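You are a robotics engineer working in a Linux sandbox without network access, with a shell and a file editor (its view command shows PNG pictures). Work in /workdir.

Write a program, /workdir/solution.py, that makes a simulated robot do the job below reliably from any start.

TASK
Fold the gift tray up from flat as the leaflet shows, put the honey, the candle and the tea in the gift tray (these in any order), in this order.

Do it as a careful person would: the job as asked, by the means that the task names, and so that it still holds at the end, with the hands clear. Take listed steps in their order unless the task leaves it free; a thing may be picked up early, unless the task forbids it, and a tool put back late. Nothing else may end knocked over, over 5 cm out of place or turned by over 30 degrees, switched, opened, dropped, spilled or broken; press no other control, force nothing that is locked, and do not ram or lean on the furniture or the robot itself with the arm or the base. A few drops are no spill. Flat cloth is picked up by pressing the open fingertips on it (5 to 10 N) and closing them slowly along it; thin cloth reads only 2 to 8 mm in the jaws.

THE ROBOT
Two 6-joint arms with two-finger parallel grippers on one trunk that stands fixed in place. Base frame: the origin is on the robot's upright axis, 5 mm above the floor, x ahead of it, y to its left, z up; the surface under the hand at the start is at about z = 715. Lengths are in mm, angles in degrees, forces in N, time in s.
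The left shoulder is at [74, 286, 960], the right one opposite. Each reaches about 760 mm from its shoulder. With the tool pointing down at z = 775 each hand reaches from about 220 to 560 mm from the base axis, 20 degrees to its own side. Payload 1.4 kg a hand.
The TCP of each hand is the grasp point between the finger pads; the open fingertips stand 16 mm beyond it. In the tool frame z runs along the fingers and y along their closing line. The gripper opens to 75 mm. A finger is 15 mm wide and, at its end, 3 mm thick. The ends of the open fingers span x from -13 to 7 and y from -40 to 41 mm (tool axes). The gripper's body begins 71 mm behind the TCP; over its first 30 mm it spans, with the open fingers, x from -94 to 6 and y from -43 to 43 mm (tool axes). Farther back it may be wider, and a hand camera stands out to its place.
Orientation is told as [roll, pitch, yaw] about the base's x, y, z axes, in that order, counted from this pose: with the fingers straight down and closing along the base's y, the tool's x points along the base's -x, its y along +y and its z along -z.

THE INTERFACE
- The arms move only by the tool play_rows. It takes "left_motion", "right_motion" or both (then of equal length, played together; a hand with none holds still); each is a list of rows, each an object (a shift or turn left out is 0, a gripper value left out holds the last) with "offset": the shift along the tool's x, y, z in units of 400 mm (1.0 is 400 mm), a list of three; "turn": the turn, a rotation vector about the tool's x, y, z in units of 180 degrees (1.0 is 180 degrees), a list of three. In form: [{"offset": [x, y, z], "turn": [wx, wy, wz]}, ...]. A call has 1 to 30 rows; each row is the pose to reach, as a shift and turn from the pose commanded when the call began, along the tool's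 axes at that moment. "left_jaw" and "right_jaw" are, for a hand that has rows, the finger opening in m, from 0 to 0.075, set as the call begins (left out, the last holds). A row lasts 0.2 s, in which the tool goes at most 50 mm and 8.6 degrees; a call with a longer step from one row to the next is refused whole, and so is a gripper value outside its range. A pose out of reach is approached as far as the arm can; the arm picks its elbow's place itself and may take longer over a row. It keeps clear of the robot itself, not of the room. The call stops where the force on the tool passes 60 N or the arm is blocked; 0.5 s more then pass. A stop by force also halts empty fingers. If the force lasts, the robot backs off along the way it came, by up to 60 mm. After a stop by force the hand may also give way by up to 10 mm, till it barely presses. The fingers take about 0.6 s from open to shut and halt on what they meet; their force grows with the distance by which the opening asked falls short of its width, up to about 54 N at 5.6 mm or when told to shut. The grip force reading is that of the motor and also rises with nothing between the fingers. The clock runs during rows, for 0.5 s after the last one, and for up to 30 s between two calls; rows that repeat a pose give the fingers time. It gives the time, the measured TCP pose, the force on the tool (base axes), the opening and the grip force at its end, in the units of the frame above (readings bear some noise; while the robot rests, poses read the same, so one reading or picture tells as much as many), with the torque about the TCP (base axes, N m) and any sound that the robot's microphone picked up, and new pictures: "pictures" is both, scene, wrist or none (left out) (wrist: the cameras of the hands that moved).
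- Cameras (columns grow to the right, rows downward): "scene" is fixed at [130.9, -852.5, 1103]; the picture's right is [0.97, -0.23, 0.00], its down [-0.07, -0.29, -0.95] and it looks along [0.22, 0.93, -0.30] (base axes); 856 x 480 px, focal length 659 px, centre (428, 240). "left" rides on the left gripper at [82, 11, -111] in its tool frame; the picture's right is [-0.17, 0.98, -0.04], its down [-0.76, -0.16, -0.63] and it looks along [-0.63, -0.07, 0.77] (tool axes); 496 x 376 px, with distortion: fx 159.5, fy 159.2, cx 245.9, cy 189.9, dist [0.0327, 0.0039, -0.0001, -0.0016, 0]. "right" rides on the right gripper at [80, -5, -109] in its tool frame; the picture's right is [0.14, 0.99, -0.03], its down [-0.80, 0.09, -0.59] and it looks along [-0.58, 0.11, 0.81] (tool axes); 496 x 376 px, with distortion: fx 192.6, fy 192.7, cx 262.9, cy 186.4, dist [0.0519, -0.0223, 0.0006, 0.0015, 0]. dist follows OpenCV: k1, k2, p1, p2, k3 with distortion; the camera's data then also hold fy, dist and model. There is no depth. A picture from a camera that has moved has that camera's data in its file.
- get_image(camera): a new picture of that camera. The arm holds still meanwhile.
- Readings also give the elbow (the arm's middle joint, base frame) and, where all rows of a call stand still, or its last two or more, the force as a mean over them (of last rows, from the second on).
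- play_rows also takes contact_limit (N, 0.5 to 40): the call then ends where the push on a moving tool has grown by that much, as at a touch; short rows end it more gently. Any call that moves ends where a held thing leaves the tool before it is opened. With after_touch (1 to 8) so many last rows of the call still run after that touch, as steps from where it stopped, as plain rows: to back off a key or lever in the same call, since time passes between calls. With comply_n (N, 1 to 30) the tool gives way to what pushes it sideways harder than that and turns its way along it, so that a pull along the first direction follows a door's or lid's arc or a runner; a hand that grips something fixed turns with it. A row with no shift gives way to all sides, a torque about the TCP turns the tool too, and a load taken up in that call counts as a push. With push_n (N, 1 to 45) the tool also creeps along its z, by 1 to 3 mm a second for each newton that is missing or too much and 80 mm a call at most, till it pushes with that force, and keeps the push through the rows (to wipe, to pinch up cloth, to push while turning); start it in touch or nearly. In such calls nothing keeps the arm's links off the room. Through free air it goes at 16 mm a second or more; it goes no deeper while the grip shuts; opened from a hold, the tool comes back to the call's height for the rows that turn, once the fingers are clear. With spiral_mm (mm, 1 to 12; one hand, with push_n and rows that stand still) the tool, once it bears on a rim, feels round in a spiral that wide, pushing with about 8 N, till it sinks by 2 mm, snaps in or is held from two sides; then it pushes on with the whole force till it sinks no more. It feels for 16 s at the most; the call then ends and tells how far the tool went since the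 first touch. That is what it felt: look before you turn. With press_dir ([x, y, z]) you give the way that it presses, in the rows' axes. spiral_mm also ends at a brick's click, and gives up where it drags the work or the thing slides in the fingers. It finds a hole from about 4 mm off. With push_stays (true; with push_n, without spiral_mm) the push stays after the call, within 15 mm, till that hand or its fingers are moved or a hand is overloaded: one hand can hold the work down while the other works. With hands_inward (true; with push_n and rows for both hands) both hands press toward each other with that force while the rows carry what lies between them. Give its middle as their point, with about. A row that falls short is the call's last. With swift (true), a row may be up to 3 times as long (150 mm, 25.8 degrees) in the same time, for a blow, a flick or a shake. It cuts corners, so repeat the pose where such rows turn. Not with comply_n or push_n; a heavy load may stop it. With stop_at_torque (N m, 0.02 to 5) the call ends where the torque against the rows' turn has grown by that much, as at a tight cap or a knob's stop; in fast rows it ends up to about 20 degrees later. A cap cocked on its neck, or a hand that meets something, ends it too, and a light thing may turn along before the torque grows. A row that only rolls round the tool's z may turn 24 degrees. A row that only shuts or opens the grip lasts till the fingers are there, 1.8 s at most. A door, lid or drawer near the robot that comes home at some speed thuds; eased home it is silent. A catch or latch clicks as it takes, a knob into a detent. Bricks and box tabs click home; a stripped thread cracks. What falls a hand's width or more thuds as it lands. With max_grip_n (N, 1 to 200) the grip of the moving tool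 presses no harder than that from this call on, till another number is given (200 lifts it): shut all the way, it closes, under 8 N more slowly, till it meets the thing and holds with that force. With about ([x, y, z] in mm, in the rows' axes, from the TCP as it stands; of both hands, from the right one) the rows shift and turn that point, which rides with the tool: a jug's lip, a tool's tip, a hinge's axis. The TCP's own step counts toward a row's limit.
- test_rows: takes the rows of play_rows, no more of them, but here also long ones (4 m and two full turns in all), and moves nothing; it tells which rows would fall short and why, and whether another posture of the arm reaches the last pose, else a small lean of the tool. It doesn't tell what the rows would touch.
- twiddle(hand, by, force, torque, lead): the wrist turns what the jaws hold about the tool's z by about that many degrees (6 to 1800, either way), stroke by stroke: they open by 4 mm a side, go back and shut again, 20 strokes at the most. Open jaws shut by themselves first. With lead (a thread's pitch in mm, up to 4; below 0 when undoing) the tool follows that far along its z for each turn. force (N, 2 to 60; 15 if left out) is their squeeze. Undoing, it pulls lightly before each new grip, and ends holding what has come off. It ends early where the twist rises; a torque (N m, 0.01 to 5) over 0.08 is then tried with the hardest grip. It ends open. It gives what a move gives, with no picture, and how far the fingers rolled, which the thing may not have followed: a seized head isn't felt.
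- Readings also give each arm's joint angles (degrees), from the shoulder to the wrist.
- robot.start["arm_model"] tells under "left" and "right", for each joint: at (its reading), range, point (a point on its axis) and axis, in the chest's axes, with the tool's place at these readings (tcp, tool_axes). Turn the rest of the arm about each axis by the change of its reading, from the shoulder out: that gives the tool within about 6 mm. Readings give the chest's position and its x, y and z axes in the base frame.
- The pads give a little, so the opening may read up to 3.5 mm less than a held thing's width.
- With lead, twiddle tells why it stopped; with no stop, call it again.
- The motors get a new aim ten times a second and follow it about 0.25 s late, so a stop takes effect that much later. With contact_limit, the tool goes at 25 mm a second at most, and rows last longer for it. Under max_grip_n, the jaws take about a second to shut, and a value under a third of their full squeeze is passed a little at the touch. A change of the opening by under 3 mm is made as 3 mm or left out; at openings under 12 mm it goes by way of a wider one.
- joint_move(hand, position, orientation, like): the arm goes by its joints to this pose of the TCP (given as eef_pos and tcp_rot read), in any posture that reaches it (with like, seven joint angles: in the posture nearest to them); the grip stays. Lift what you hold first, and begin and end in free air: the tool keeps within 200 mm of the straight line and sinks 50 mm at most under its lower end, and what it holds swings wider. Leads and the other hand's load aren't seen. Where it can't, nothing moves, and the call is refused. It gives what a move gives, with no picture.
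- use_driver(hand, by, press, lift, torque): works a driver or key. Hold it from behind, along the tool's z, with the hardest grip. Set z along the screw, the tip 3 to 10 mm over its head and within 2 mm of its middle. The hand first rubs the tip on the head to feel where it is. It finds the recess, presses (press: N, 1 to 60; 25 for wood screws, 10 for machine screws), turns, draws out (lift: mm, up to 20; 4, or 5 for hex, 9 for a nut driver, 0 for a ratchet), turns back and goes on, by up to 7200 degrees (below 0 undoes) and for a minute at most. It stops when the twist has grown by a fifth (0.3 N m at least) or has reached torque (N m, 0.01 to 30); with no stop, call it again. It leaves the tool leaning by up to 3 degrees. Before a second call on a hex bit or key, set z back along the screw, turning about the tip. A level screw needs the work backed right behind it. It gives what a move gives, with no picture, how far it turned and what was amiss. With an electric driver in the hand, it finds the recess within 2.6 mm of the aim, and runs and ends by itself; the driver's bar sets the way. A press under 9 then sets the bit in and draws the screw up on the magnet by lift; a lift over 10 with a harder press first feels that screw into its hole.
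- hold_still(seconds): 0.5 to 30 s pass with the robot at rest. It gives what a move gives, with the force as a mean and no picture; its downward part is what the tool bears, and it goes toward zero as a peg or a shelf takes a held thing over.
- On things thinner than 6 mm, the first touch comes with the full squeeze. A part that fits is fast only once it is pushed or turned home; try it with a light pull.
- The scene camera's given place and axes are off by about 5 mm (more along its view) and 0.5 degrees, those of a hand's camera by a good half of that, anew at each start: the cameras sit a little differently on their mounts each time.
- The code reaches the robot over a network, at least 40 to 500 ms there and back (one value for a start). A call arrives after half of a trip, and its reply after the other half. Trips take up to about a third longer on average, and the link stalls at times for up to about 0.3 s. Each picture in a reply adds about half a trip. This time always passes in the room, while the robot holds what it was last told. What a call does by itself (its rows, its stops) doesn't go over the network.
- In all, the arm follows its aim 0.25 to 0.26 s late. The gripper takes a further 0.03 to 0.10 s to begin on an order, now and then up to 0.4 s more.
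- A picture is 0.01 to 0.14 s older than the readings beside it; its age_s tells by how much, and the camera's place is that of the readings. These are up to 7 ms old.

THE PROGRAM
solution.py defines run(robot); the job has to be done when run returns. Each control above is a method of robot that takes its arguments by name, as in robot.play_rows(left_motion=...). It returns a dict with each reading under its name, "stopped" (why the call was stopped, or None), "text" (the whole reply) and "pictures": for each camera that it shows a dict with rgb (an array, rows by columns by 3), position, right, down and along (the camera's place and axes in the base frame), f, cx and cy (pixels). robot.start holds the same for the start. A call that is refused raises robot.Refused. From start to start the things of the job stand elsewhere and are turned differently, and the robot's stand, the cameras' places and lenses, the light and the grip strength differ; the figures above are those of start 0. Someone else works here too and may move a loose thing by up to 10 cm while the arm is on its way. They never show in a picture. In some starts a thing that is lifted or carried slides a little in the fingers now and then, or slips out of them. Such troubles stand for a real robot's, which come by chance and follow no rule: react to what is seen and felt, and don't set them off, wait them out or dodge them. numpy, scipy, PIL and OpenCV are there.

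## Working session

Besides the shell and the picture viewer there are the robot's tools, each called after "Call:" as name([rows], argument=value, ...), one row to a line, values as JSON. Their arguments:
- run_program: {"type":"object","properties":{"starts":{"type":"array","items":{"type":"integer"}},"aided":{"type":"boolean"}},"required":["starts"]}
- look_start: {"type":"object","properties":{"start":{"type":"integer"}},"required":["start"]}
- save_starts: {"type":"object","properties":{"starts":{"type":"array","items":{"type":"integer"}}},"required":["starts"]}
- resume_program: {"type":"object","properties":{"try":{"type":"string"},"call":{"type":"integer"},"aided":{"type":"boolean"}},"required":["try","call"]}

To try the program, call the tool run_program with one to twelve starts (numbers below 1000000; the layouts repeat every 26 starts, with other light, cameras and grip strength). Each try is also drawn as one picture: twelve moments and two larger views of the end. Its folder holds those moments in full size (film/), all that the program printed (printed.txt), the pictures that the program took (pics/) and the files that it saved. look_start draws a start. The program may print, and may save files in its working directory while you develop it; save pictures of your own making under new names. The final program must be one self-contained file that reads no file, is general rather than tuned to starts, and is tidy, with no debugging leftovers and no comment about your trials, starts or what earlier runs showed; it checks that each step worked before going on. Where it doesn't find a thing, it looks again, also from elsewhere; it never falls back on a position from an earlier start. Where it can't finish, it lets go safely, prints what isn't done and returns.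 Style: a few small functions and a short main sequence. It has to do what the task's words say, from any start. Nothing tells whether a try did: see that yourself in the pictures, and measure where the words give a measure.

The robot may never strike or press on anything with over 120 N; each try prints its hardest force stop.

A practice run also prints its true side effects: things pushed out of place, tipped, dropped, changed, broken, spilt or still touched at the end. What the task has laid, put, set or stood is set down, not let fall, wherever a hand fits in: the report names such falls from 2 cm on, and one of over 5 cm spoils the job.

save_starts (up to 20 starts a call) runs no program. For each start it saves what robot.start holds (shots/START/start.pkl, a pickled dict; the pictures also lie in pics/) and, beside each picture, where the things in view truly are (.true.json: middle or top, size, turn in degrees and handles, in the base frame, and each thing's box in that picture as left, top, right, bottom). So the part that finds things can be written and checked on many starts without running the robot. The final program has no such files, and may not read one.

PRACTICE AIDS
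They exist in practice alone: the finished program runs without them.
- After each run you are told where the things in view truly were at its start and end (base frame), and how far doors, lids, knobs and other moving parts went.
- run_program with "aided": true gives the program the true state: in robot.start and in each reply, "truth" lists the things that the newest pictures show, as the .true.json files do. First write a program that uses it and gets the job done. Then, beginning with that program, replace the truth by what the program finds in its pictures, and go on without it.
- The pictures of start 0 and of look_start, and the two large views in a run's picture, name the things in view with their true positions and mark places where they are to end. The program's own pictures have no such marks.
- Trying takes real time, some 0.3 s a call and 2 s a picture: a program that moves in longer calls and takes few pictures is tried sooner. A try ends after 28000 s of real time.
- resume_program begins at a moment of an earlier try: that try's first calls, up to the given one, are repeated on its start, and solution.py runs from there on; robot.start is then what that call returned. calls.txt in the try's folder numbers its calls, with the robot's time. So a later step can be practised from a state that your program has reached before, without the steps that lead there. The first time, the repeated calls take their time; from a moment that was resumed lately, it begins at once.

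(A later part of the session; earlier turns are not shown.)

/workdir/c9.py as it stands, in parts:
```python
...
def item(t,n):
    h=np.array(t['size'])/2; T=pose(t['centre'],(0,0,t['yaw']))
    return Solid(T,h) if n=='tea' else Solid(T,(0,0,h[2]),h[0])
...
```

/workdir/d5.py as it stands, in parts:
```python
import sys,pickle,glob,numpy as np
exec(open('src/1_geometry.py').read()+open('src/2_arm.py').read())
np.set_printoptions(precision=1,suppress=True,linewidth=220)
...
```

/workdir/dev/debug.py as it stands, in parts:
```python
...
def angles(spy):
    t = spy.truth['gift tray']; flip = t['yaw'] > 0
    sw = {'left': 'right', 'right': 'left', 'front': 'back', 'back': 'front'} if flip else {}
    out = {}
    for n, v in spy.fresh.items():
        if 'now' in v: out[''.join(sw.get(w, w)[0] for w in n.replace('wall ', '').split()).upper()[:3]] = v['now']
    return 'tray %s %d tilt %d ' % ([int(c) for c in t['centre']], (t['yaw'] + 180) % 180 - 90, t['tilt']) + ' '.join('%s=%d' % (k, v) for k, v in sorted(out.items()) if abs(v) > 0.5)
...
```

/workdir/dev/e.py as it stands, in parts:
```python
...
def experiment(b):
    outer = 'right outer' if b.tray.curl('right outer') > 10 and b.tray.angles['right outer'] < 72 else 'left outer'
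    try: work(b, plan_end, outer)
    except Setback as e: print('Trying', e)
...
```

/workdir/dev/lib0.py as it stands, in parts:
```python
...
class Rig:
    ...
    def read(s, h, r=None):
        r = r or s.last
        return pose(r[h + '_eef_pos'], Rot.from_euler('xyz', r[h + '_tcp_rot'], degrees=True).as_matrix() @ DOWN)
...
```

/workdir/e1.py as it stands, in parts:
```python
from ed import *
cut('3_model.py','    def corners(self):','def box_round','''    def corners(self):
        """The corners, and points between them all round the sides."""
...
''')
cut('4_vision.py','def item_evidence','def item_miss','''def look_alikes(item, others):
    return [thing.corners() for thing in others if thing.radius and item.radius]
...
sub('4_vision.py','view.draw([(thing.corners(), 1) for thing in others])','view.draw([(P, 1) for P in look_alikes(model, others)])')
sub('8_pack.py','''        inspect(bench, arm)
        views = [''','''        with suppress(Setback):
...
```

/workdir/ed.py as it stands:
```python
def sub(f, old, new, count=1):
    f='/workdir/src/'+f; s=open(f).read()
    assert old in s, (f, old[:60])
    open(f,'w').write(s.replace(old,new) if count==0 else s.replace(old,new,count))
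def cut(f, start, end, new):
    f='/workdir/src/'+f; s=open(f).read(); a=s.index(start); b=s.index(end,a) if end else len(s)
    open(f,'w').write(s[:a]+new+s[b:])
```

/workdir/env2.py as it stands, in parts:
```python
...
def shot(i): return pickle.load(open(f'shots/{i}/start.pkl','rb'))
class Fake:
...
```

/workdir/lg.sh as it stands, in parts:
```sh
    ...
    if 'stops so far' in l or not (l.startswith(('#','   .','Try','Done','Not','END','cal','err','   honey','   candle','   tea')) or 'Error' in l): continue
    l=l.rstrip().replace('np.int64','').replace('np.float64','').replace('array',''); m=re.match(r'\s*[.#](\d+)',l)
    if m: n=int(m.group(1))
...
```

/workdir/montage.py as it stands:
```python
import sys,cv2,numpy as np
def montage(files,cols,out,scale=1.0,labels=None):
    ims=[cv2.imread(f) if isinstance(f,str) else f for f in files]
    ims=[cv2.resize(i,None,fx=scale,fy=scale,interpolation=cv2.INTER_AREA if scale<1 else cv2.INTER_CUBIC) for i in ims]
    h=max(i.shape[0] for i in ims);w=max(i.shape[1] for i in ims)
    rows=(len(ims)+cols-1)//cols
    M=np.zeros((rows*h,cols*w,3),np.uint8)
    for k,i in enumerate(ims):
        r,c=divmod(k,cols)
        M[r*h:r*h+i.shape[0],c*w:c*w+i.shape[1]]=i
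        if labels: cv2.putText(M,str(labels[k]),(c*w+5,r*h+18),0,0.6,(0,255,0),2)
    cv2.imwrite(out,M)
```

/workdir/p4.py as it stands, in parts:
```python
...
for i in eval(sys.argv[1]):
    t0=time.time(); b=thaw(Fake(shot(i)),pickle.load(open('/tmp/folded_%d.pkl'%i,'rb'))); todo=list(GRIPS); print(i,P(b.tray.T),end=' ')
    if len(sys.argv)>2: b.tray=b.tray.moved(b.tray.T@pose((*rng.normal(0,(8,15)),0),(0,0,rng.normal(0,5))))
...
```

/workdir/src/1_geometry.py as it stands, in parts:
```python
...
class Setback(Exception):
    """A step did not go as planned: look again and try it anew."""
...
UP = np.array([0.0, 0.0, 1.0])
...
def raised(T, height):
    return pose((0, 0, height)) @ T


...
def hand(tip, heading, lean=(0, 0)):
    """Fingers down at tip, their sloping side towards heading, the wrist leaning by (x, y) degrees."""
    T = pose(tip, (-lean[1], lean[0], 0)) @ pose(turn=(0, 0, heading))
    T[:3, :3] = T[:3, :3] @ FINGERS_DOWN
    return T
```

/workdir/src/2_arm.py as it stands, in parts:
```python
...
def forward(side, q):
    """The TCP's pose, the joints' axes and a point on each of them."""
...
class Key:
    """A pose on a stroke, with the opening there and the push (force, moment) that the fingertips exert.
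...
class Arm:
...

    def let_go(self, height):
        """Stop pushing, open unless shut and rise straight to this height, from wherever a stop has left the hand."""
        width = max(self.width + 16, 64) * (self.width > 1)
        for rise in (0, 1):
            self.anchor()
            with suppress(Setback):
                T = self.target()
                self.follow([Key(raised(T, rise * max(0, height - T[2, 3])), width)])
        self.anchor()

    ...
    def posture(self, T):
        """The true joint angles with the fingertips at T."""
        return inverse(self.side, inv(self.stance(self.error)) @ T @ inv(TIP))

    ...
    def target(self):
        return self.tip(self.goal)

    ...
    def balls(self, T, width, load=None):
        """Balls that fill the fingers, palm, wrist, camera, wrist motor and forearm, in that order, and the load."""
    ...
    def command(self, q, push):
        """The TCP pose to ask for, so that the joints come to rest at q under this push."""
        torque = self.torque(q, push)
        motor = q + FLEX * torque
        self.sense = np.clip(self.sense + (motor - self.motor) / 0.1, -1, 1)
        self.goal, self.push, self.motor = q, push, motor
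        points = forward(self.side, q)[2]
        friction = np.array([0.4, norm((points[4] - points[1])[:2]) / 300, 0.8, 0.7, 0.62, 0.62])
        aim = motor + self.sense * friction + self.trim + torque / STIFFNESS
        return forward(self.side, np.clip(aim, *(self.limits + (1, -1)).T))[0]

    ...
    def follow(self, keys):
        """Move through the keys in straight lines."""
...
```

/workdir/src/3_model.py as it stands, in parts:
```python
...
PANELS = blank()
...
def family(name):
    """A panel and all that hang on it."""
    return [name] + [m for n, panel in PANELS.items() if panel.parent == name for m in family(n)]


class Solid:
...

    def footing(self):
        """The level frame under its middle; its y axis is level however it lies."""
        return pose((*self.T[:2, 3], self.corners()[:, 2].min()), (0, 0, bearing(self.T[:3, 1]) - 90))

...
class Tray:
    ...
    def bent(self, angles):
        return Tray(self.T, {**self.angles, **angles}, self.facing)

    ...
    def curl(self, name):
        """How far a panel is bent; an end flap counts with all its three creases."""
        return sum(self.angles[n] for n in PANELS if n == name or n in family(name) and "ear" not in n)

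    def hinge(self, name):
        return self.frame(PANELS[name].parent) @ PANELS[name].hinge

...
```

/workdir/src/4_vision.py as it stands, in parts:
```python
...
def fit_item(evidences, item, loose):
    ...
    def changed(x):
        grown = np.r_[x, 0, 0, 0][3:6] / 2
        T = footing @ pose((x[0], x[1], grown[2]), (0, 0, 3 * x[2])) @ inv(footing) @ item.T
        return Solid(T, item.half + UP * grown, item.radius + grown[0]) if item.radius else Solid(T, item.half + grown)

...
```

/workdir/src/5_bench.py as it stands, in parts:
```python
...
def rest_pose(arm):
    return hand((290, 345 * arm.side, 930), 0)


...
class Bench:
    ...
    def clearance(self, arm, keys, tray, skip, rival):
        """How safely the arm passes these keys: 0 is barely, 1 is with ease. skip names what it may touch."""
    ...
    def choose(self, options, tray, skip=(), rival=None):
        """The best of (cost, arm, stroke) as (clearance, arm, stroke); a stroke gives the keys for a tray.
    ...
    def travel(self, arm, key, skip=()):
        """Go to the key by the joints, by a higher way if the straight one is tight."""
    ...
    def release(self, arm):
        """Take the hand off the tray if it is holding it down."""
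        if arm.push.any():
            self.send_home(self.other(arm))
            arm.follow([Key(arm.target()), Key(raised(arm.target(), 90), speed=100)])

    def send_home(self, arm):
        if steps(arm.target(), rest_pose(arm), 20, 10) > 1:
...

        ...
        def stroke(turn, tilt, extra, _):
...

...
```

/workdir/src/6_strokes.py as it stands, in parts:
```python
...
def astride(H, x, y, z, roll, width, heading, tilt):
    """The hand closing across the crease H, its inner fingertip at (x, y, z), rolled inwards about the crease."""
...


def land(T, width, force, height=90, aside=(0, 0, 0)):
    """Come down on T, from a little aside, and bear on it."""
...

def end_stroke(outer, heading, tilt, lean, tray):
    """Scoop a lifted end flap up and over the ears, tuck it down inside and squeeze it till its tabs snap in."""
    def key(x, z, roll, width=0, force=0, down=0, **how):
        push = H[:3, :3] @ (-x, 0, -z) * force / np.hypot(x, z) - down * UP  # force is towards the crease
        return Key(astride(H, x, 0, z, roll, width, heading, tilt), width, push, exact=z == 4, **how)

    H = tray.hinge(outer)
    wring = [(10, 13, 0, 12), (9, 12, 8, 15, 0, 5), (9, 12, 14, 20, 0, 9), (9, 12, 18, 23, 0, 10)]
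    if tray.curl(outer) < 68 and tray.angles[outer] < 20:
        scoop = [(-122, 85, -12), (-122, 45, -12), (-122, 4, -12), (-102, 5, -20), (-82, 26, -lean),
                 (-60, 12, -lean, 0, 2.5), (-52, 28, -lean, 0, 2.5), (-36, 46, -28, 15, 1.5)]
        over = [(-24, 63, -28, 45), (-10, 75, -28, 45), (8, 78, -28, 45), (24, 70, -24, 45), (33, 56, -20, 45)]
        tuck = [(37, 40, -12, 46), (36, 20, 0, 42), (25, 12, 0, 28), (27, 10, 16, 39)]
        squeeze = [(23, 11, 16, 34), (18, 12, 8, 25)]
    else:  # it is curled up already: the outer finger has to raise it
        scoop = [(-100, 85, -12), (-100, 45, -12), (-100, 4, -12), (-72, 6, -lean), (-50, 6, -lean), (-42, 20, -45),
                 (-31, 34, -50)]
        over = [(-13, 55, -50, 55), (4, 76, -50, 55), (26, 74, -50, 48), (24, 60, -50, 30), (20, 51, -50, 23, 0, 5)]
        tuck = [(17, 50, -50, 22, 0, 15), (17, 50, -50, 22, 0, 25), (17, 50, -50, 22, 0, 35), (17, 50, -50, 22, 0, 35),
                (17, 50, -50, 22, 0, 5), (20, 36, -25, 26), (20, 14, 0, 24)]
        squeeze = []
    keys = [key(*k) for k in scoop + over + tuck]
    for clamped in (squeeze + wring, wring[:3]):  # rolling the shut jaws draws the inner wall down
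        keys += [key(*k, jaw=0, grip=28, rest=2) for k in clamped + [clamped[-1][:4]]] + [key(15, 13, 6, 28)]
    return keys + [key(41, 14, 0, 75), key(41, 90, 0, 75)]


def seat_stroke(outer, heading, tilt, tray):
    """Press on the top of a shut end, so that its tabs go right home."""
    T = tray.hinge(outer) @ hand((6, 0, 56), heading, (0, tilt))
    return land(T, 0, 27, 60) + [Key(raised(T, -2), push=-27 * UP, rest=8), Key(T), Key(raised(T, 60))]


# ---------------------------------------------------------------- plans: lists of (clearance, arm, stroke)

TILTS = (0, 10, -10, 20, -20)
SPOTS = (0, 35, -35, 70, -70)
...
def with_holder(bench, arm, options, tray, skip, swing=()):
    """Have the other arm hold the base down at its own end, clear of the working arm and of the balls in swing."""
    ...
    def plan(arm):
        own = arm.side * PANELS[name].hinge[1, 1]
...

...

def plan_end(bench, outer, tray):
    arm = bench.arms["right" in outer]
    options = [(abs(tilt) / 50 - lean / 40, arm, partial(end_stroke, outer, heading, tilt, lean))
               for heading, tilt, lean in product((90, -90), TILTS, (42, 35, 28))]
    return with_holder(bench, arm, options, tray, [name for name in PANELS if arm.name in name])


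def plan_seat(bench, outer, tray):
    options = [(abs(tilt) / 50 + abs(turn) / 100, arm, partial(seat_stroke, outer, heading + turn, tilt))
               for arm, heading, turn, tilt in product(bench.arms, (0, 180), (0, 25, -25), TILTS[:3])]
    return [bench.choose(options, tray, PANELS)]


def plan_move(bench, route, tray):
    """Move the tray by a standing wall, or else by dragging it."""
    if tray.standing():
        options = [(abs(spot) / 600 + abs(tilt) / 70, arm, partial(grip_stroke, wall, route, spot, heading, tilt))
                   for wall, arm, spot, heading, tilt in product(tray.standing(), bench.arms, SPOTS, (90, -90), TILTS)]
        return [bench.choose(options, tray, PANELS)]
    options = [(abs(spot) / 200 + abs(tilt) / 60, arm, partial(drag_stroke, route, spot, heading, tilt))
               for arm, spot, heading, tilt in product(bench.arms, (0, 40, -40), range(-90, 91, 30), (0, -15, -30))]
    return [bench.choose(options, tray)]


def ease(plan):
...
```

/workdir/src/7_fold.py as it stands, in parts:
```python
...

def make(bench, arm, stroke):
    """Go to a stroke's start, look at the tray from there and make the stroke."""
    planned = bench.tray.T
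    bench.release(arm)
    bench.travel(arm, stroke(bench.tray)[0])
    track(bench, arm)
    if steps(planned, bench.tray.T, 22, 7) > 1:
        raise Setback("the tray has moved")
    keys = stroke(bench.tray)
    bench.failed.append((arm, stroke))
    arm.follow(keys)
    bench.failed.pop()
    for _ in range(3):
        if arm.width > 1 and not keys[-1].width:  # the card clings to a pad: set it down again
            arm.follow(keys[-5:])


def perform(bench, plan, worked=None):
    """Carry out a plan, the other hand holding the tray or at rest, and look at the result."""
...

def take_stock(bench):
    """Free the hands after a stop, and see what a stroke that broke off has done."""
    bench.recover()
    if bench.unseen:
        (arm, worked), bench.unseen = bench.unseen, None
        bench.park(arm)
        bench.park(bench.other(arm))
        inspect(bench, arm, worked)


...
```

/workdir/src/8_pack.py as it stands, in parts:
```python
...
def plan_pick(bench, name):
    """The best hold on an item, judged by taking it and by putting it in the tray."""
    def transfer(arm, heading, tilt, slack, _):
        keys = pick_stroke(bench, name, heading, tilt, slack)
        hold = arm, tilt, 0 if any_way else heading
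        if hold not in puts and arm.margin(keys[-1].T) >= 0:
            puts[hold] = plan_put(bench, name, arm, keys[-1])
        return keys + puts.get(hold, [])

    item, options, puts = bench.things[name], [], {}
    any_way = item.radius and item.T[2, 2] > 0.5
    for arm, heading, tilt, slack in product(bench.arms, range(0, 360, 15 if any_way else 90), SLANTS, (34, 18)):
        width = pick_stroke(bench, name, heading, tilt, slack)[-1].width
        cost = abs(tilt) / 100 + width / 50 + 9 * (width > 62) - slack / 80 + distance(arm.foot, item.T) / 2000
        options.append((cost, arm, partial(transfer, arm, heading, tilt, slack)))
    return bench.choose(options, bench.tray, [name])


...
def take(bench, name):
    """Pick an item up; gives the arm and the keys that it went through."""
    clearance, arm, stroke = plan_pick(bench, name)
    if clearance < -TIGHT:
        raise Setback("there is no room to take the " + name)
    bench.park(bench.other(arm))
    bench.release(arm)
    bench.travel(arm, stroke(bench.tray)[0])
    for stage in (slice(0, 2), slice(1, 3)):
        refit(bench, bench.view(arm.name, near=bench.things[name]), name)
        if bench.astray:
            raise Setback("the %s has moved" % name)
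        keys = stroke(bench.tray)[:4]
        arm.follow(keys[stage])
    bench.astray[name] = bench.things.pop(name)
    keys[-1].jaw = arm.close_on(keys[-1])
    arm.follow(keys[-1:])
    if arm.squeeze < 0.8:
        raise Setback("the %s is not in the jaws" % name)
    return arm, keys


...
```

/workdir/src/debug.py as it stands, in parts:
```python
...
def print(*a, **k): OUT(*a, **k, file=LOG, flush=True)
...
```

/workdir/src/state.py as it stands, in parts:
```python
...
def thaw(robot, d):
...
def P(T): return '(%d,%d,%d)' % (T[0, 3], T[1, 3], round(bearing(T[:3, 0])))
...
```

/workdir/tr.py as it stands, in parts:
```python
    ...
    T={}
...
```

```bash
cd /workdir && python3 - <<'P'
from ed import *
cut('6_strokes.py', 'def end_stroke', '# ---------------------------------------------------------------- plans', '''def end_stroke(outer, heading, tilt, lean, tray):
    """Scoop a lifted end flap up and over the ears, tuck it down inside and squeeze it till its tabs snap in."""
    def key(x, z, roll, width=0, force=0, down=0, **how):
        push = H[:3, :3] @ (-x, 0, -z) * force / np.hypot(x, z) - down * UP  # force is towards the crease
        return Key(astride(H, x, 0, z, roll, width, heading, tilt), width, push, exact=z == 4, **how)

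    H = tray.hinge(outer)
    if tray.curled(outer):  # the outer finger has to raise it
        scoop = [(-100, 85, -12), (-100, 45, -12), (-100, 4, -12), (-72, 6, -lean), (-50, 6, -lean), (-42, 20, -45),
                 (-31, 34, -50)]
        over = [(-13, 55, -50, 55), (4, 76, -50, 55), (28, 70, -44, 48), (35, 58, -32, 44)]
        tuck = [(35, 40, -25, 40), (33, 28, -25, 38), (25, 18, -12, 28)]
        squeeze = []
    else:
        scoop = [(-122, 85, -12), (-122, 45, -12), (-122, 4, -12), (-102, 5, -20), (-82, 26, -lean),
                 (-60, 12, -lean, 0, 2.5), (-52, 28, -lean, 0, 2.5), (-36, 46, -28, 15, 1.5)]
        over = [(-24, 63, -28, 45), (-10, 75, -28, 45), (8, 78, -28, 45), (24, 70, -24, 45), (33, 56, -20, 45)]
        tuck = [(37, 40, -12, 46), (36, 20, 0, 42), (25, 12, 0, 28), (27, 10, 16, 39)]
        squeeze = [(23, 11, 16, 34), (18, 12, 8, 25)]
    wring = [(10, 13, 0, 12), (9, 12, 8, 15, 0, 5), (9, 12, 14, 20, 0, 9), (9, 12, 18, 23, 0, 10)]
    keys = [key(*k) for k in scoop + over + tuck]
    for clamped in (squeeze + wring, wring[:3]):  # rolling the shut jaws draws the inner wall down
        keys += [key(*k, jaw=0, grip=28, rest=2) for k in clamped + [clamped[-1][:4]]] + [key(15, 13, 6, 28)]
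    if tray.curled(outer):  # held lightly, so that the other hand can press the inner wall down
        keys.append(key(9, 13, 3, 12, jaw=0, grip=10, rest=6))
    return keys + [key(41, 14, 0, 75), key(41, 90, 0, 75)]


def seat_stroke(outer, force, spot, heading, lean, tray):
    """Press on the top of a shut end, so that its tabs go right home."""
    T = tray.hinge(outer) @ hand((6, spot, 56 + lean[0] / 9), heading, lean)
    keys = land(T, 0, force, 60)
    return keys + [Key(keys[-1].T, push=keys[-1].push, rest=8), Key(T), keys[0]]


''')
cut('6_strokes.py', 'def plan_end', 'def plan_move', '''def plan_end(bench, outer, tray):
    """A flap that is curled up already goes home hard, so the holding hand comes over to press on it."""
    arm, skip = bench.arms["right" in outer], [name for name in PANELS if outer.split()[0] in name]
    options = [(abs(tilt) / 50 - lean / 40, arm, partial(end_stroke, outer, heading, tilt, lean))
               for heading, tilt, lean in product((90, -90), TILTS, (42, 35, 28))]
    hold, job = with_holder(bench, arm, options, tray, skip)
    if not tray.curled(outer):
        return [hold, job]
    variants = product((48, -48, 34, -34), (0, 180), (0, 20, -20), (0, 12, 24), (0, 15, 30, 42))
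    presses = [(lean / 80 + aside / 150 + abs(turn) / 150, hold[1],
                partial(seat_stroke, outer, 38, spot, heading + turn, (lean, aside * np.sign(spot))))
               for spot, heading, turn, lean, aside in variants]
    pinch = job[2](tray)[-3]
    press = bench.choose(presses, tray, skip, arm.balls(pinch.T, pinch.width))
    return [hold, press, job] if press[0] > 0 else [hold, (min(job[0], 0), *job[1:])]


def plan_seat(bench, outer, tray):
    options = [(abs(tilt) / 50 + abs(turn) / 100, arm, partial(seat_stroke, outer, 27, 0, heading + turn, (0, tilt)))
               for arm, heading, turn, tilt in product(bench.arms, (0, 180), (0, 25, -25), TILTS[:3])]
    return [bench.choose(options, tray, PANELS)]


''')
sub('3_model.py', '''    def hinge(self, name):''', '''    def curled(self, outer):
        return self.curl(outer) >= 68 or self.angles[outer] >= 20

    def hinge(self, name):''')
sub('7_fold.py', '''def make(bench, arm, stroke):
    """Go to a stroke's start, look at the tray from there and make the stroke."""''', '''def make(bench, arm, stroke, presses=()):
    """Go to a stroke's start, look at the tray from there and make the stroke; presses come before it lets go."""''')
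sub('7_fold.py', '''    arm.follow(keys)
    bench.failed.pop()
''', '''    for _, helper, press in presses:
        arm.follow(keys[:-2])
        bench.tray = bench.tray.bent(dict.fromkeys(family(press.args[0]), 90))
        helper.lift_off()
        make(bench, helper, press)
        bench.send_home(helper)
    arm.follow(keys[-2:] if presses else keys)
    bench.failed.pop()
''')
sub('5_bench.py', '''            arm.follow([Key(arm.target()), Key(raised(arm.target(), 90), speed=100)])
''', '''            arm.lift_off()
''')
sub('2_arm.py', '''    def let_go(self, height):''', '''    def lift_off(self):
        self.follow([Key(self.target()), Key(raised(self.target(), 90), speed=100)])

    def let_go(self, height):''')
# reach
sub('2_arm.py', '''        return forward(self.side, np.clip(aim''', '''        aim += np.array([0, -0.5, 1, -0.5, 0, 0]) * max(0, self.limits[2, 0] + 1 - aim[2])  # short of reach, not aside
        return forward(self.side, np.clip(aim''')
sub('4_vision.py', '''(0, 0, 3 * x[2])) @ inv(footing)''', '''(0, 0, 3 * x[2] * (not item.round()))) @ inv(footing)''')
sub('3_model.py', '''    def footing(self):''', '''    def round(self):
        """Whether it is the same from all sides."""
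        return bool(self.radius) and self.T[2, 2] > 0.5

    def footing(self):''')
sub('8_pack.py', '''    any_way = item.radius and item.T[2, 2] > 0.5
''', '')
sub('8_pack.py', 'any_way', 'item.round()', 0)
sub('8_pack.py', '''        keys = stroke(bench.tray)[:4]
        arm.follow(keys[stage])
''', '''        keys = stroke(bench.tray)[:4]
        if bench.clearance(arm, keys, bench.tray, [name], rival) < min(0, clearance - 0.1):
            arm.follow(keys[:1])
            raise Setback("the %s needs another hold" % name)
        arm.follow(keys[stage])
''')
sub('8_pack.py', '''    bench.travel(arm, stroke(bench.tray)[0])
    for stage''', '''    bench.travel(arm, stroke(bench.tray)[0])
    for stage''')
sub('8_pack.py', '''        if bench.clearance(arm, keys, bench.tray, [name], rival) < min(0, clearance - 0.1):''', '''        if bench.choose([(0, arm, stroke)], bench.tray, [name])[0] < min(0, clearance - 0.1):''')
P
grep -n "round(" src/[1-9]*.py | head; cat env2.py | head -30; ls /tmp/folded_* | wc -l
```

```text
src/3_model.py:61:    def round(self):
src/3_model.py:90:def box_round(T, points):
src/3_model.py:132:        return [box_round(T, P) for T, P in frames if apply(T, P)[:, 2].max() > self.T[2, 3] + above]
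src/4_vision.py:214:        T = footing @ pose((x[0], x[1], grown[2]), (0, 0, 3 * x[2] * (not item.round()))) @ inv(footing) @ item.T
src/8_pack.py:41:        hold = arm, tilt, 0 if item.round() else heading
src/8_pack.py:47:    for arm, heading, tilt, slack in product(bench.arms, range(0, 360, 15 if item.round() else 90), SLANTS, (34, 18)):
src/8_pack.py:141:        return min(clearance, 0.5), round(stroke(bench.tray)[0].T[2, 2], 2)
import glob, json, pickle, sys, time, os
for f in sorted(glob.glob('/workdir/src/[1-8]_*.py')): exec(compile(open(f).read().replace('return min(scores + [(panel.gap(B) + 3) / 8 for panel in tray.solids(skip)])','self.why = scores + [min([9] + [(panel.gap(B) + 3) / 8 for panel in tray.solids(skip)])]; return min(self.why)'), f, 'exec'))
np.set_printoptions(precision=1, suppress=True, linewidth=220)
from montage import montage
def rot(a,d): return np.eye(3)['xyz'.index(a)]*d
exec(open('tr.py').read())
def shot(i): return pickle.load(open(f'shots/{i}/start.pkl','rb'))
class Fake:
    def __init__(s, start): s.start = start
def overlay(view, picture, shapes):
    im = cv2.undistort(np.ascontiguousarray(picture['rgb'][..., ::-1]), view.K, np.float64(picture.get('dist', [0]*5)))
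    for S, c in shapes:
        m = S if isinstance(S, np.ndarray) else view.draw(S)
        cv2.drawContours(im, cv2.findContours(np.uint8(m > .5), cv2.RETR_LIST, 1)[0], -1, c, 1)
    return im
def colours(v): return np.uint8(np.clip(np.dstack([v.bright, v.green + v.yellow + .3*v.bright, v.red + v.yellow + .3*v.bright]), 0, 1) * 255 * (1 - .6 * v.hidden[..., None]) + 30 * v.hidden[..., None])
exec(open('/workdir/src/state.py').read())
class Replay:
    def __init__(s, picture): s.picture = picture; s.Refused = Setback
    def get_image(s, camera): return {'pictures': {camera: s.picture}}
def rundir(run): return sorted(glob.glob('/workdir/runs/%s*' % run.replace('.','_start')))[0]
def records(run):
    d = rundir(run); R = pickle.load(open(d + '/record.pkl', 'rb'))
    for r in R: r['dir'] = d
    return {r['n']: r for r in R}
def revive(r):
    p = dict(r['picture'], rgb=cv2.imread(r['dir'] + '/v%04d.png' % r['n'])[..., ::-1].copy())
    b = thaw(Replay(p), r['state']); return b, b.arms[r['camera'] == 'right'], p
def drawn(b, v, p, extra=()):
    return overlay(v, p, [(v.hidden, (255, 0, 0)), (b.tray.shapes(v.T[:3, 3]), (0, 255, 0))] + [([(t.corners(), 1)], (0, 255, 255)) for t in b.things.values()] + list(extra))
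26
```

```bash
cd /workdir && python3 - <<'P'
from ed import *
sub('8_pack.py', '''            arm.follow(keys[:1])
''', '')
sub('7_fold.py', '''    make(bench, arm, stroke)
    (track''', '''    make(bench, arm, stroke, plan[1:-1])
    (track''')
P
cat > c10.py <<'P'
exec(open('env2.py').read())
for i in eval(sys.argv[1]):
    b=thaw(Fake(shot(i)), pickle.load(open('/tmp/folded_%d.pkl'%i,'rb'))); print(i,P(b.tray.T),end=' ')
    for o in ('left outer','right outer'):
        t0=time.time(); tray=b.tray.bent(dict(zip(family(o),(52,33,78)))); p=plan_end(b,o,tray)
        print(' | ',' '.join('%.1f'%c for c,_,_ in p), p[-1][2].args[1:], str(p[1][2].args[2:]).replace('np.int64','') if len(p)>2 else '', '%.0fs'%(time.time()-t0),end='')
    print()
P
python3 c10.py "range(0,26,2)" > /tmp/a.txt & python3 c10.py "range(1,26,2)"; wait; cat /tmp/a.txt
```

```text
1 (376,6,0)  |  1.0 0.0 (90, 0, 42)  1s |  0.9 0.0 (-90, 0, 42)  1s
3 (387,2,-1)  |  1.0 0.0 (90, 0, 42)  1s |  0.7 -0.3 (-90, 10, 42)  2s
5 (394,41,-3)  |  1.0 0.0 (90, 0, 42)  1s |  1.0 0.0 (-90, 0, 42)  1s
7 (412,89,6)  |  1.0 0.0 (90, 0, 42)  1s |  0.3 0.0 (-90, 10, 42)  2s
9 (383,17,-3)  |  1.0 0.0 (90, 0, 42)  1s |  0.5 0.0 (-90, 10, 35)  2s
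11 (381,21,-1)  |  1.0 0.0 (90, 0, 42)  1s |  1.0 0.0 (-90, 0, 42)  1s
13 (378,-60,-3)  |  1.0 0.0 (90, 0, 28)  2s |  1.0 0.0 (-90, 0, 42)  2s
15 (379,34,0)  |  0.7 0.0 (90, -20, 35)  2s |  0.8 0.0 (-90, 20, 28)  2s
17 (392,108,0)  |  0.6 0.0 (90, -20, 42)  1s |  0.6 0.0 (-90, 20, 42)  2s
19 (385,29,-1)  |  0.5 0.0 (90, -10, 42)  1s |  1.0 -0.8 (-90, -10, 42)  2s
21 (381,-6,3)  |  1.0 0.0 (90, 0, 42)  1s |  1.0 0.0 (-90, 0, 42)  1s
23 (388,-21,-2)  |  0.9 0.0 (90, 0, 42)  1s |  1.0 0.0 (-90, 0, 42)  1s
25 (386,-42,-1)  |  1.0 0.0 (90, 0, 42)  1s |  1.0 0.0 (-90, 0, 35)  1s
0 (381,25,0)  |  1.0 0.0 (90, 0, 28)  2s |  1.0 0.0 (-90, 0, 28)  2s
2 (388,-14,-2)  |  1.0 0.0 (90, 0, 28)  2s |  1.0 0.0 (-90, 0, 35)  2s
4 (386,66,-1)  |  1.0 0.0 (90, 0, 42)  1s |  1.0 0.0 (-90, 0, 42)  2s
6 (401,70,-1)  |  1.0 0.0 (90, 0, 42)  1s |  1.0 0.0 (-90, 0, 35)  2s
8 (364,68,3)  |  0.8 0.0 (90, -10, 42)  1s |  1.0 -0.2 (-90, 0, 28)  2s
10 (377,29,-1)  |  1.0 0.0 (90, 0, 42)  1s |  0.8 0.0 (-90, 20, 42)  2s
12 (381,18,-1)  |  1.0 0.0 (90, 0, 42)  1s |  1.0 -0.7 (-90, -10, 42)  2s
14 (387,-31,1)  |  0.8 0.0 (90, -20, 42)  2s |  1.0 0.0 (-90, 0, 42)  1s
16 (382,-23,-1)  |  1.0 0.0 (90, 0, 28)  2s |  1.0 0.0 (-90, 0, 42)  1s
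18 (395,-126,-3)  |  0.6 0.0 (90, -10, 42)  2s |  0.8 0.0 (-90, -10, 42)  2s
20 (389,-23,3)  |  1.0 0.0 (90, 0, 42)  2s |  1.0 0.0 (-90, 0, 42)  1s
22 (384,-4,-2)  |  1.0 0.0 (90, 0, 42)  1s |  1.0 0.0 (-90, 0, 42)  1s
24 (429,-48,-1)  |  1.0 0.0 (90, 0, 35)  1s |  1.0 0.0 (-90, 0, 35)  2s
```

```bash
cd /workdir && cat > c11.py <<'P'
exec(open('env2.py').read())
i=int(sys.argv[1]); b=thaw(Fake(shot(i)), pickle.load(open('/tmp/folded_%d.pkl'%i,'rb'))); print(b.arms[0].limits.T)
o='left outer'; tray=b.tray.bent(dict(zip(family(o),(52,33,78)))); p=plan_end(b,o,tray); A=p[-1][1]; B=p[0][1]; pinch=p[-1][2](tray)[-3]; rival=A.balls(pinch.T,pinch.width); skip=[n for n in PANELS if 'left' in n]
R=[]
for spot,heading,lean,aside in product((48,-48),range(-180,180,20),(0,12,24,36,48),(0,15,30,42)):
    keys=seat_stroke(o,38,spot,heading,(lean,aside*np.sign(spot)),tray); b.why=[9,-5]; c=b.clearance(B,keys,tray,skip,rival); w=np.array(b.why)
    c2=b.clearance(B,keys[3:-1],tray,skip,rival)
    R.append((c2,c,spot,heading,lean,aside,w,B.posture(keys[4].T)))
for r in sorted(R,key=lambda r:-r[0])[:25]: print('%.1f %.1f'%r[:2],*r[2:])
P
python3 c11.py 21
```

```text
[[-148.  -88.   25.  -88.    2. -118.]
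 [ 173.  118.  175.   88.  178.  118.]]
0.4 -0.8 -48 40 48 0 [ 1.   2.8  1.6  5.9 -0.8  7.8  8.1  8.9 11.2  2.1] [ 37.3  43.2 116.1 -11.4  52.2  95.7]
0.2 -0.8 -48 20 48 0 [ 1.   0.2  3.3  5.  -0.8  7.8  7.9  9.  11.9  1. ] [ 37.8  42.6 120.  -15.1  52.5 116.3]
-0.1 -0.9 -48 60 48 0 [ 1.   5.3  0.4  7.4 -0.9  7.8  8.5  9.  11.2  1.9] [ 37.4  43.3 112.5  -8.   52.3  75.9]
-0.1 -0.9 -48 40 48 15 [ 1.   2.4 -0.1  6.5 -0.9  7.8  8.1  9.7 12.8  1.9] [ 40.7  39.7 128.3 -32.7  64.   98.7]
-0.2 -0.9 -48 20 36 0 [ 1.   0.5  3.   7.8 -0.9  7.8  9.   9.6 12.5  2.1] [ 40.5  39.1 113.6   3.3  62.3 113.7]
-0.3 -0.9 -48 40 36 0 [ 1.   3.1  1.5  8.8 -0.9  7.8  9.2  9.7 11.8  2. ] [ 40.1  40.6 109.2   6.5  62.1  93.2]
-0.3 -0.7 -48 -100 48 0 [ 1.   0.6  0.1  9.8 -0.7  7.8  9.7  8.7 11.5  1.8] [  48.1   32.4  128.4  -19.1   58.5 -113.5]
-0.4 -1.0 -48 -100 48 15 [ 1.   0.8  0.1  9.4 -1.   7.8  9.8  9.4 13.9  1.5] [  54.1   34.   136.7  -39.    73.7 -111.4]
-0.4 -0.8 -48 100 48 42 [ 1.   3.5 -0.4  3.8 -0.8  7.8  9.2 11.1 15.8  1.5] [ 52.1  37.2 138.7 -59.7  90.5  39. ]
-0.4 -1.0 -48 40 36 15 [ 1.   2.7 -0.4  9.2 -1.   7.8  9.3 10.1 13.6  1.9] [ 44.   34.9 122.8 -13.7  73.9  96.4]
-0.4 -0.8 -48 120 48 30 [ 1.   5.4  0.   5.2 -0.8  7.8  9.6 11.4 15.7  1.8] [ 49.9  33.  132.1 -41.2  80.9  21.9]
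-0.4 -1.0 -48 20 36 15 [ 1.   0.1  1.1  8.3 -1.   7.8  9.1 10.  14.   1.8] [ 44.7  34.7 126.3 -17.2  74.3 117. ]
-0.5 -0.7 -48 140 48 15 [ 1.   6.6 -0.4  7.  -0.7  7.8  9.3 11.6 15.7  1.8] [ 46.9  33.  122.  -21.6  68.5   3.5]
-0.5 -1.0 -48 60 36 0 [ 1.   5.6  0.4  9.4 -1.   7.8  9.6  9.6 11.7  1.9] [ 40.3  41.6 104.9   9.6  62.2  73.5]
-0.5 -1.0 -48 20 24 0 [ 1.   0.6  2.7  9.6 -1.   7.7  9.7  9.9 13.2  2. ] [ 43.8  39.  104.7  20.   72.1 113.5]
-0.6 -0.8 -48 120 48 42 [ 1.   3.8  0.5  2.1 -0.8  7.8  9.6 12.  15.8  1.5] [ 54.5  35.8 138.  -57.6  92.6  20.1]
-0.6 -0.9 -48 20 36 30 [ 1.   0.  -0.6  7.5 -0.9  7.8  9.2 10.5 15.4  1.2] [ 49.6  35.3 135.8 -37.8  87.5 117.9]
-0.7 -0.7 -48 100 48 30 [ 1.   5.3 -0.7  7.3 -0.7  7.8  9.2 10.6 15.1  1.8] [ 47.7  34.4 132.7 -43.   79.1  40.7]
-0.7 -1.0 -48 40 24 15 [ 1.   2.7 -0.6 10.3 -1.   7.8  9.8 10.6 14.3  1.8] [ 47.6  33.9 114.3   4.1  83.8  96.3]
-0.7 -0.7 -48 160 48 0 [ 1.   6.8  2.   7.6 -0.7  7.8  8.2 10.7 14.9  1.4] [ 44.4  36.5 110.8  -3.7  56.2 -17. ]
-0.8 -0.9 -48 140 48 0 [ 1.   6.6  0.9  9.1 -0.9  7.8  8.9 10.5 13.7  1.9] [ 42.6  38.5 108.6  -2.5  55.2   1.2]
-0.8 -1.6 -48 -120 48 30 [ 1.   3.3 -0.8  8.9 -1.6  7.8  8.8  9.7 15.3  1.4] [ 60.9  38.3 139.  -53.9  90.1 -92. ]
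-0.8 -0.8 -48 80 48 0 [ 1.   6.3 -0.3  9.5 -0.8  7.8  8.9  9.2 11.2  1.9] [ 38.1  42.8 109.7  -5.2  52.7  56.6]
-0.9 -1.2 -48 -120 48 15 [ 1.   3.4 -0.1  9.6 -1.2  7.8  8.9  8.9 13.3  1.8] [ 54.6  32.3 134.3 -35.   74.1 -91. ]
-0.9 -0.9 -48 20 24 42 [ 1.   0.1 -0.9  9.1 -0.9  7.8 10.  11.5 15.8  1.6] [ 57.8  33.8 135.3 -34.6 108.6 117.2]
```

```bash
cd /workdir && cat > c11.py <<'P'
exec(open('env2.py').read())
i=int(sys.argv[1]); b=thaw(Fake(shot(i)), pickle.load(open('/tmp/folded_%d.pkl'%i,'rb'))); print(P(b.tray.T))
o='left outer'; tray=b.tray.bent(dict(zip(family(o),(52,33,78)))); A,B=b.arms; skip=[n for n in PANELS if 'left' in n]; H=tray.hinge(o)
for sp,ti in product((0,-20,-35),(0,-10,-20,-30)):
    pinch=Key(astride(H,9,sp,15,0,12,90,ti),12); rival=A.balls(pinch.T,12); ca=b.clearance(A,[pinch],tray,skip,B.balls(rest_pose(B),0)); wa=np.argmin(b.why)
    R=[]
    for spot,heading,lean,aside in product((48,34),(0,25,-25,180,155,205),(0,12,24),(0,10,20,30)):
        keys=seat_stroke(o,38,spot,heading,(lean,aside*np.sign(spot)),tray); b.why=[9,-5]; c=b.clearance(B,keys,tray,skip,rival); w=np.array(b.why)
        R.append((c-lean/200-aside/300,c,spot,heading,lean,aside,w[1:5]))
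    for r in sorted(R,key=lambda r:-r[0])[:2]: print(sp,ti,'%.1f %d | %.1f'%(ca,wa,r[1]),*r[2:])
P
python3 c11.py 21; python3 c11.py 6
```

```text
(381,-6,3)
0 0 1.0 0 | -2.1 34 25 24 0 [ 2.   6.4  9.7 -2.1]
0 0 1.0 0 | -2.2 48 25 24 0 [ 2.2  7.1  9.7 -2.2]
0 -10 1.0 0 | -1.9 34 25 24 20 [ 0.1  6.4  8.7 -1.9]
0 -10 1.0 0 | -2.1 48 25 24 10 [ 2.6  8.   9.4 -2.1]
0 -20 1.0 0 | -1.4 34 25 24 10 [ 2.4  7.9  9.4 -1.4]
0 -20 1.0 0 | -1.5 48 25 24 10 [ 2.6  8.   9.4 -1.5]
0 -30 1.0 0 | -1.2 48 25 12 0 [ 2.   7.  10.7 -1.2]
0 -30 1.0 0 | -1.2 34 25 12 10 [ 0.8  6.8 10.3 -1.2]
-20 0 1.0 0 | -2.1 34 25 24 0 [ 2.   6.4  9.7 -2.1]
-20 0 1.0 0 | -2.2 34 25 24 20 [ 0.1  6.4  8.7 -2.2]
-20 -10 1.0 0 | -1.7 34 25 24 20 [ 0.1  6.4  8.7 -1.7]
-20 -10 1.0 0 | -1.9 48 25 24 10 [ 2.6  8.   9.4 -1.9]
-20 -20 1.0 0 | -1.0 34 25 24 20 [ 0.1  6.4  8.7 -1. ]
-20 -20 1.0 0 | -1.4 34 25 24 10 [ 2.4  7.9  9.4 -1.4]
-20 -30 0.6 2 | -0.5 34 25 24 20 [ 0.1  6.4  8.7 -0.5]
-20 -30 0.6 2 | -1.1 34 25 0 0 [ 0.5  6.5 11.4 -1.1]
-35 0 1.0 0 | -2.2 34 25 24 0 [ 2.   6.4  9.7 -2.2]
-35 0 1.0 0 | -2.3 48 25 12 0 [ 2.   7.  10.7 -2.3]
-35 -10 1.0 0 | -1.8 34 25 24 10 [ 2.4  7.9  9.4 -1.8]
-35 -10 1.0 0 | -1.9 48 25 24 0 [ 2.2  7.1  9.7 -1.9]
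-35 -20 0.5 2 | -0.4 34 25 24 20 [ 0.1  6.4  8.7 -0.4]
-35 -20 0.5 2 | -1.1 48 25 24 10 [ 2.6  8.   9.4 -1.1]
-35 -30 -0.1 2 | 0.1 34 25 24 20 [0.1 6.4 8.7 0.2]
-35 -30 -0.1 2 | -0.7 48 155 24 0 [ 1.7  7.2 11.2 -0.7]
(401,70,-1)
0 0 1.0 0 | -1.9 34 25 24 0 [ 0.9  7.1  9.7 -1.9]
0 0 1.0 0 | -2.0 48 25 24 0 [ 0.9  6.5  9.7 -2. ]
0 -10 1.0 0 | -2.5 34 25 24 0 [ 0.9  7.1  9.7 -2.5]
0 -10 1.0 0 | -2.5 48 25 24 0 [ 0.9  6.5  9.7 -2.5]
0 -20 1.0 0 | -1.9 48 25 24 0 [ 0.9  6.5  9.7 -1.9]
0 -20 1.0 0 | -2.3 34 25 24 0 [ 0.9  7.1  9.7 -2.3]
0 -30 1.0 0 | -1.5 48 25 24 0 [ 0.9  6.5  9.7 -1.5]
0 -30 1.0 0 | -1.9 34 25 24 0 [ 0.9  7.1  9.7 -1.9]
-20 0 1.0 0 | -1.9 34 25 24 0 [ 0.9  7.1  9.7 -1.9]
-20 0 1.0 0 | -2.1 48 25 24 0 [ 0.9  6.5  9.7 -2.1]
-20 -10 1.0 0 | -2.2 48 25 24 0 [ 0.9  6.5  9.7 -2.2]
-20 -10 1.0 0 | -2.4 34 25 24 0 [ 0.9  7.1  9.7 -2.4]
-20 -20 1.0 0 | -1.8 34 25 24 0 [ 0.9  7.1  9.7 -1.8]
-20 -20 1.0 0 | -2.0 48 25 24 0 [ 0.9  6.5  9.7 -2. ]
-20 -30 1.0 0 | -1.2 48 25 24 0 [ 0.9  6.5  9.7 -1.2]
-20 -30 1.0 0 | -1.6 34 25 24 0 [ 0.9  7.1  9.7 -1.6]
-35 0 1.0 0 | -2.1 34 25 24 0 [ 0.9  7.1  9.7 -2.1]
-35 0 1.0 0 | -2.4 48 25 24 0 [ 0.9  6.5  9.7 -2.4]
-35 -10 1.0 0 | -1.7 48 25 24 0 [ 0.9  6.5  9.7 -1.7]
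-35 -10 1.0 0 | -2.2 34 25 24 0 [ 0.9  7.1  9.7 -2.2]
-35 -20 1.0 0 | -1.5 48 25 24 0 [ 0.9  6.5  9.7 -1.5]
-35 -20 1.0 0 | -1.9 34 25 24 0 [ 0.9  7.1  9.7 -1.9]
-35 -30 0.8 9 | -1.1 34 25 24 0 [ 0.9  7.1  9.7 -1.1]
-35 -30 0.8 9 | -1.5 48 25 24 0 [ 0.9  6.5  9.7 -1.5]
```

```bash
cd /workdir && python3 - <<'P'
from ed import *
import shutil
s=open('runs/106_start41/solution.py').read()
def get(a,b): i=s.index(a); return s[i:s.index(b,i)]
cut('6_strokes.py','def seat_stroke','# ---------------------------------------------------------------- plans',get('def seat_stroke','# ---------------------------------------------------------------- plans'))
cut('6_strokes.py','def plan_end','def plan_move',get('def plan_end','def plan_move'))
cut('7_fold.py','def make','def take_stock',get('def make','def take_stock'))
sub('5_bench.py', '''            arm.lift_off()
''', '''            arm.follow([Key(arm.target()), Key(raised(arm.target(), 90), speed=100)])
''')
cut('2_arm.py','    def lift_off','    def let_go','')
cut('3_model.py','    def curled','    def hinge','')
sub('6_strokes.py','if tray.curled(outer):  # the outer','if tray.curl(outer) >= 68 or tray.angles[outer] >= 20:  # the outer')
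cut('6_strokes.py','    if tray.curled(outer)','    return keys + [key(41, 14','')
P
cat > dev/exp_wring.py <<'P'
_end = end_stroke
def test_stroke(outer, heading, tilt, lean, tray):
    def key(x, z, roll, width=0, inward=0, down=0, grip=None, **how):
        push = H[:3, 0] * inward - down * UP
        if grip: how = dict(jaw=0, grip=grip, rest=2)
        return Key(astride(H, x + DX, 0, z + DZ, roll, width, heading, tilt), width, push, exact=z == 4, **how)
    H = tray.hinge(outer)
    K = [(-100, 85, -12), (-100, 45, -12), (-100, 4, -12), (-72, 6, -lean), (-50, 6, -lean), (-42, 20, -45), (-31, 34, -50)]
    return [key(*k) for k in K + SEQ + [(41, 30, 0, 75), (41, 90, 0, 75)]]
def experiment(b):
    outer = 'right outer' if b.tray.curl('right outer') > 10 and b.tray.angles['right outer'] < 72 else 'left outer'
    plan = plan_end(b, outer, b.tray); c, a, s = plan[-1]; plan[-1] = c, a, partial(test_stroke, *s.args)
    try: perform(b, plan, outer)
    except Setback as e: print('Trying', e)
DX = DZ = 0
STAMP = [(-10, 59, -50, 65), (13, 76, -50, 65), (28, 68, -50, 48, 4), (18, 52, -50, 29, 8, 6), (16, 50, -50, 27, 8, 20), (16, 50, -50, 27, 8, 36), (16, 50, -50, 27, 8, 36), (16, 50, -50, 27, 4, 4)]
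P
cat dev/exp_wring.py > dev/e.py; cat >> dev/e.py <<'P'
SEQ = STAMP + [(18, 42, -25, 22, 3), (12, 38, -8, 14, 2, 4, 28), (9, 38, 0, 12, 0, 8, 28), (9, 38, 8, 12, 0, 10, 28), (9, 38, 16, 14, 0, 14, 28), (9, 38, 24, 16, 0, 18, 28), (9, 38, 24, 16, 0, 0, 28),
   (15, 38, 6, 24), (9, 38, -4, 12, 0, 0, 200), (9, 38, 4, 12, 0, 12, 200), (9, 38, 12, 12, 0, 20, 200), (9, 38, 20, 14, 0, 28, 200), (9, 38, 20, 14, 0, 0, 200), (15, 38, 6, 28)]
P
sh mk.sh 0 102_start41/s601 dev/e.py
```

```text
(no output)
```

Call:
resume_program(try="102_start41", call=601, aided=true)

```text
start 41: the program ran to its end; ended at 1241 s after 40 calls; force stops 0; side effects: none; picture: runs/107_start41/film.png
truly, at the start (base frame, mm): gift tray middle [394.0, 14.0, 712.0], turned 54.0 degrees; honey middle [486.0, 307.0, 742.0], turned 12.0 degrees; gift tray inside top [391.0, 17.0, 714.0], turned 54.0 degrees; candle middle [384.0, -331.0, 744.0], turned 59.0 degrees; tea middle [428.0, -244.0, 746.0], turned 23.0 degrees; gift tray back wall middle [319.0, 69.0, 712.0], turned to 0.0 degrees (shut 90.0, open 0.0); gift tray right back ear middle [396.0, 173.0, 712.0], turned to 0.0 degrees (shut 90.0, open 0.0); gift tray right outer wall middle [471.0, 119.0, 712.0], turned to 0.0 degrees (shut 90.0, open 0.0); gift tray left back ear middle [243.0, -36.0, 712.0], turned to 0.0 degrees (shut 90.0, open 0.0); gift tray right wall top middle [488.0, 143.0, 712.0], turned to 0.0 degrees (shut 90.0, open 0.0); gift tray left outer wall middle [317.0, -91.0, 712.0], turned to 0.0 degrees (shut 90.0, open 0.0); gift tray left inner wall middle [282.0, -138.0, 712.0], turned to 0.0 degrees (shut 90.0, open 0.0); gift tray right inner wall middle [506.0, 167.0, 712.0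], turned to 0.0 degrees (shut 90.0, open 0.0); gift tray left wall top middle [299.0, -115.0, 712.0], turned to 0.0 degrees (shut 90.0, open 0.0); gift tray front wall middle [469.0, -41.0, 712.0], turned to 0.0 degrees (shut 90.0, open 0.0); gift tray left front ear middle [391.0, -144.0, 712.0], turned to 0.0 degrees (shut 90.0, open 0.0)
truly, at the end (base frame, mm): gift tray middle [356.0, 70.0, 712.0], turned 87.0 degrees; honey middle [486.0, 307.0, 742.0], turned 12.0 degrees; gift tray inside top [352.0, 71.0, 714.0], turned 87.0 degrees; candle middle [384.0, -331.0, 744.0], turned 59.0 degrees; tea middle [428.0, -244.0, 746.0], turned 23.0 degrees; gift tray right inner wall middle [361.0, 167.0, 740.0], turned to 97.0 degrees (shut 90.0, open 0.0); gift tray right outer wall middle [362.0, 174.0, 739.0], turned to 89.5 degrees (shut 90.0, open 0.0); gift tray right wall top middle [361.0, 171.0, 766.0], turned to 82.2 degrees (shut 90.0, open 0.0); gift tray back wall middle [290.0, 74.0, 739.0], turned to 90.4 degrees (shut 90.0, open 0.0); gift tray left wall top middle [350.0, -30.0, 766.0], turned to 80.8 degrees (shut 90.0, open 0.0); gift tray front wall middle [423.0, 67.0, 739.0], turned to 89.2 degrees (shut 90.0, open 0.0); gift tray left inner wall middle [351.0, -26.0, 740.0], turned to 98.3 degrees (shut 90.0, open 0.0); gift tray left outer wall middle [350.0, -33.0, 739.0], turned to 89.5 degrees (shut 90.0, open 0.0); gift tray left front ear middle [388.0, -32.0, 738.0], turned to 89.6 degrees (shut 90.0, open 0.0); leaflet middle [703.0, -13.0, 831.0], turned -106.0 degrees
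truly, parts that move: gift tray back wall turns from 90 (shut) to 0 (open) degrees: 0 at the start, 0 to 90.5 on the way, 90.4 at the end; gift tray right back ear turns from 90 (shut) to 0 (open) degrees: 0 at the start, 0 to 0 on the way, 0 at the end; gift tray right outer wall turns from 90 (shut) to 0 (open) degrees: 0 at the start, 0 to 89.5 on the way, 89.5 at the end; gift tray left back ear turns from 90 (shut) to 0 (open) degrees: 0 at the start, 0 to 90.1 on the way, 89.6 at the end; gift tray right wall top turns from 90 (shut) to 0 (open) degrees: 0 at the start, 0 to 82.2 on the way, 82.2 at the end; gift tray left outer wall turns from 90 (shut) to 0 (open) degrees: 0 at the start, 0 to 90.6 on the way, 89.5 at the end; gift tray left inner wall turns from 90 (shut) to 0 (open) degrees: 0 at the start, 0 to 126.1 on the way, 98.3 at the end; gift tray right inner wall turns from 90 (shut) to 0 (open) degrees: 0 at the start, 0 to 97 on the way, 97 at the end
END calls 641 time 1240.8 cpu 2
```

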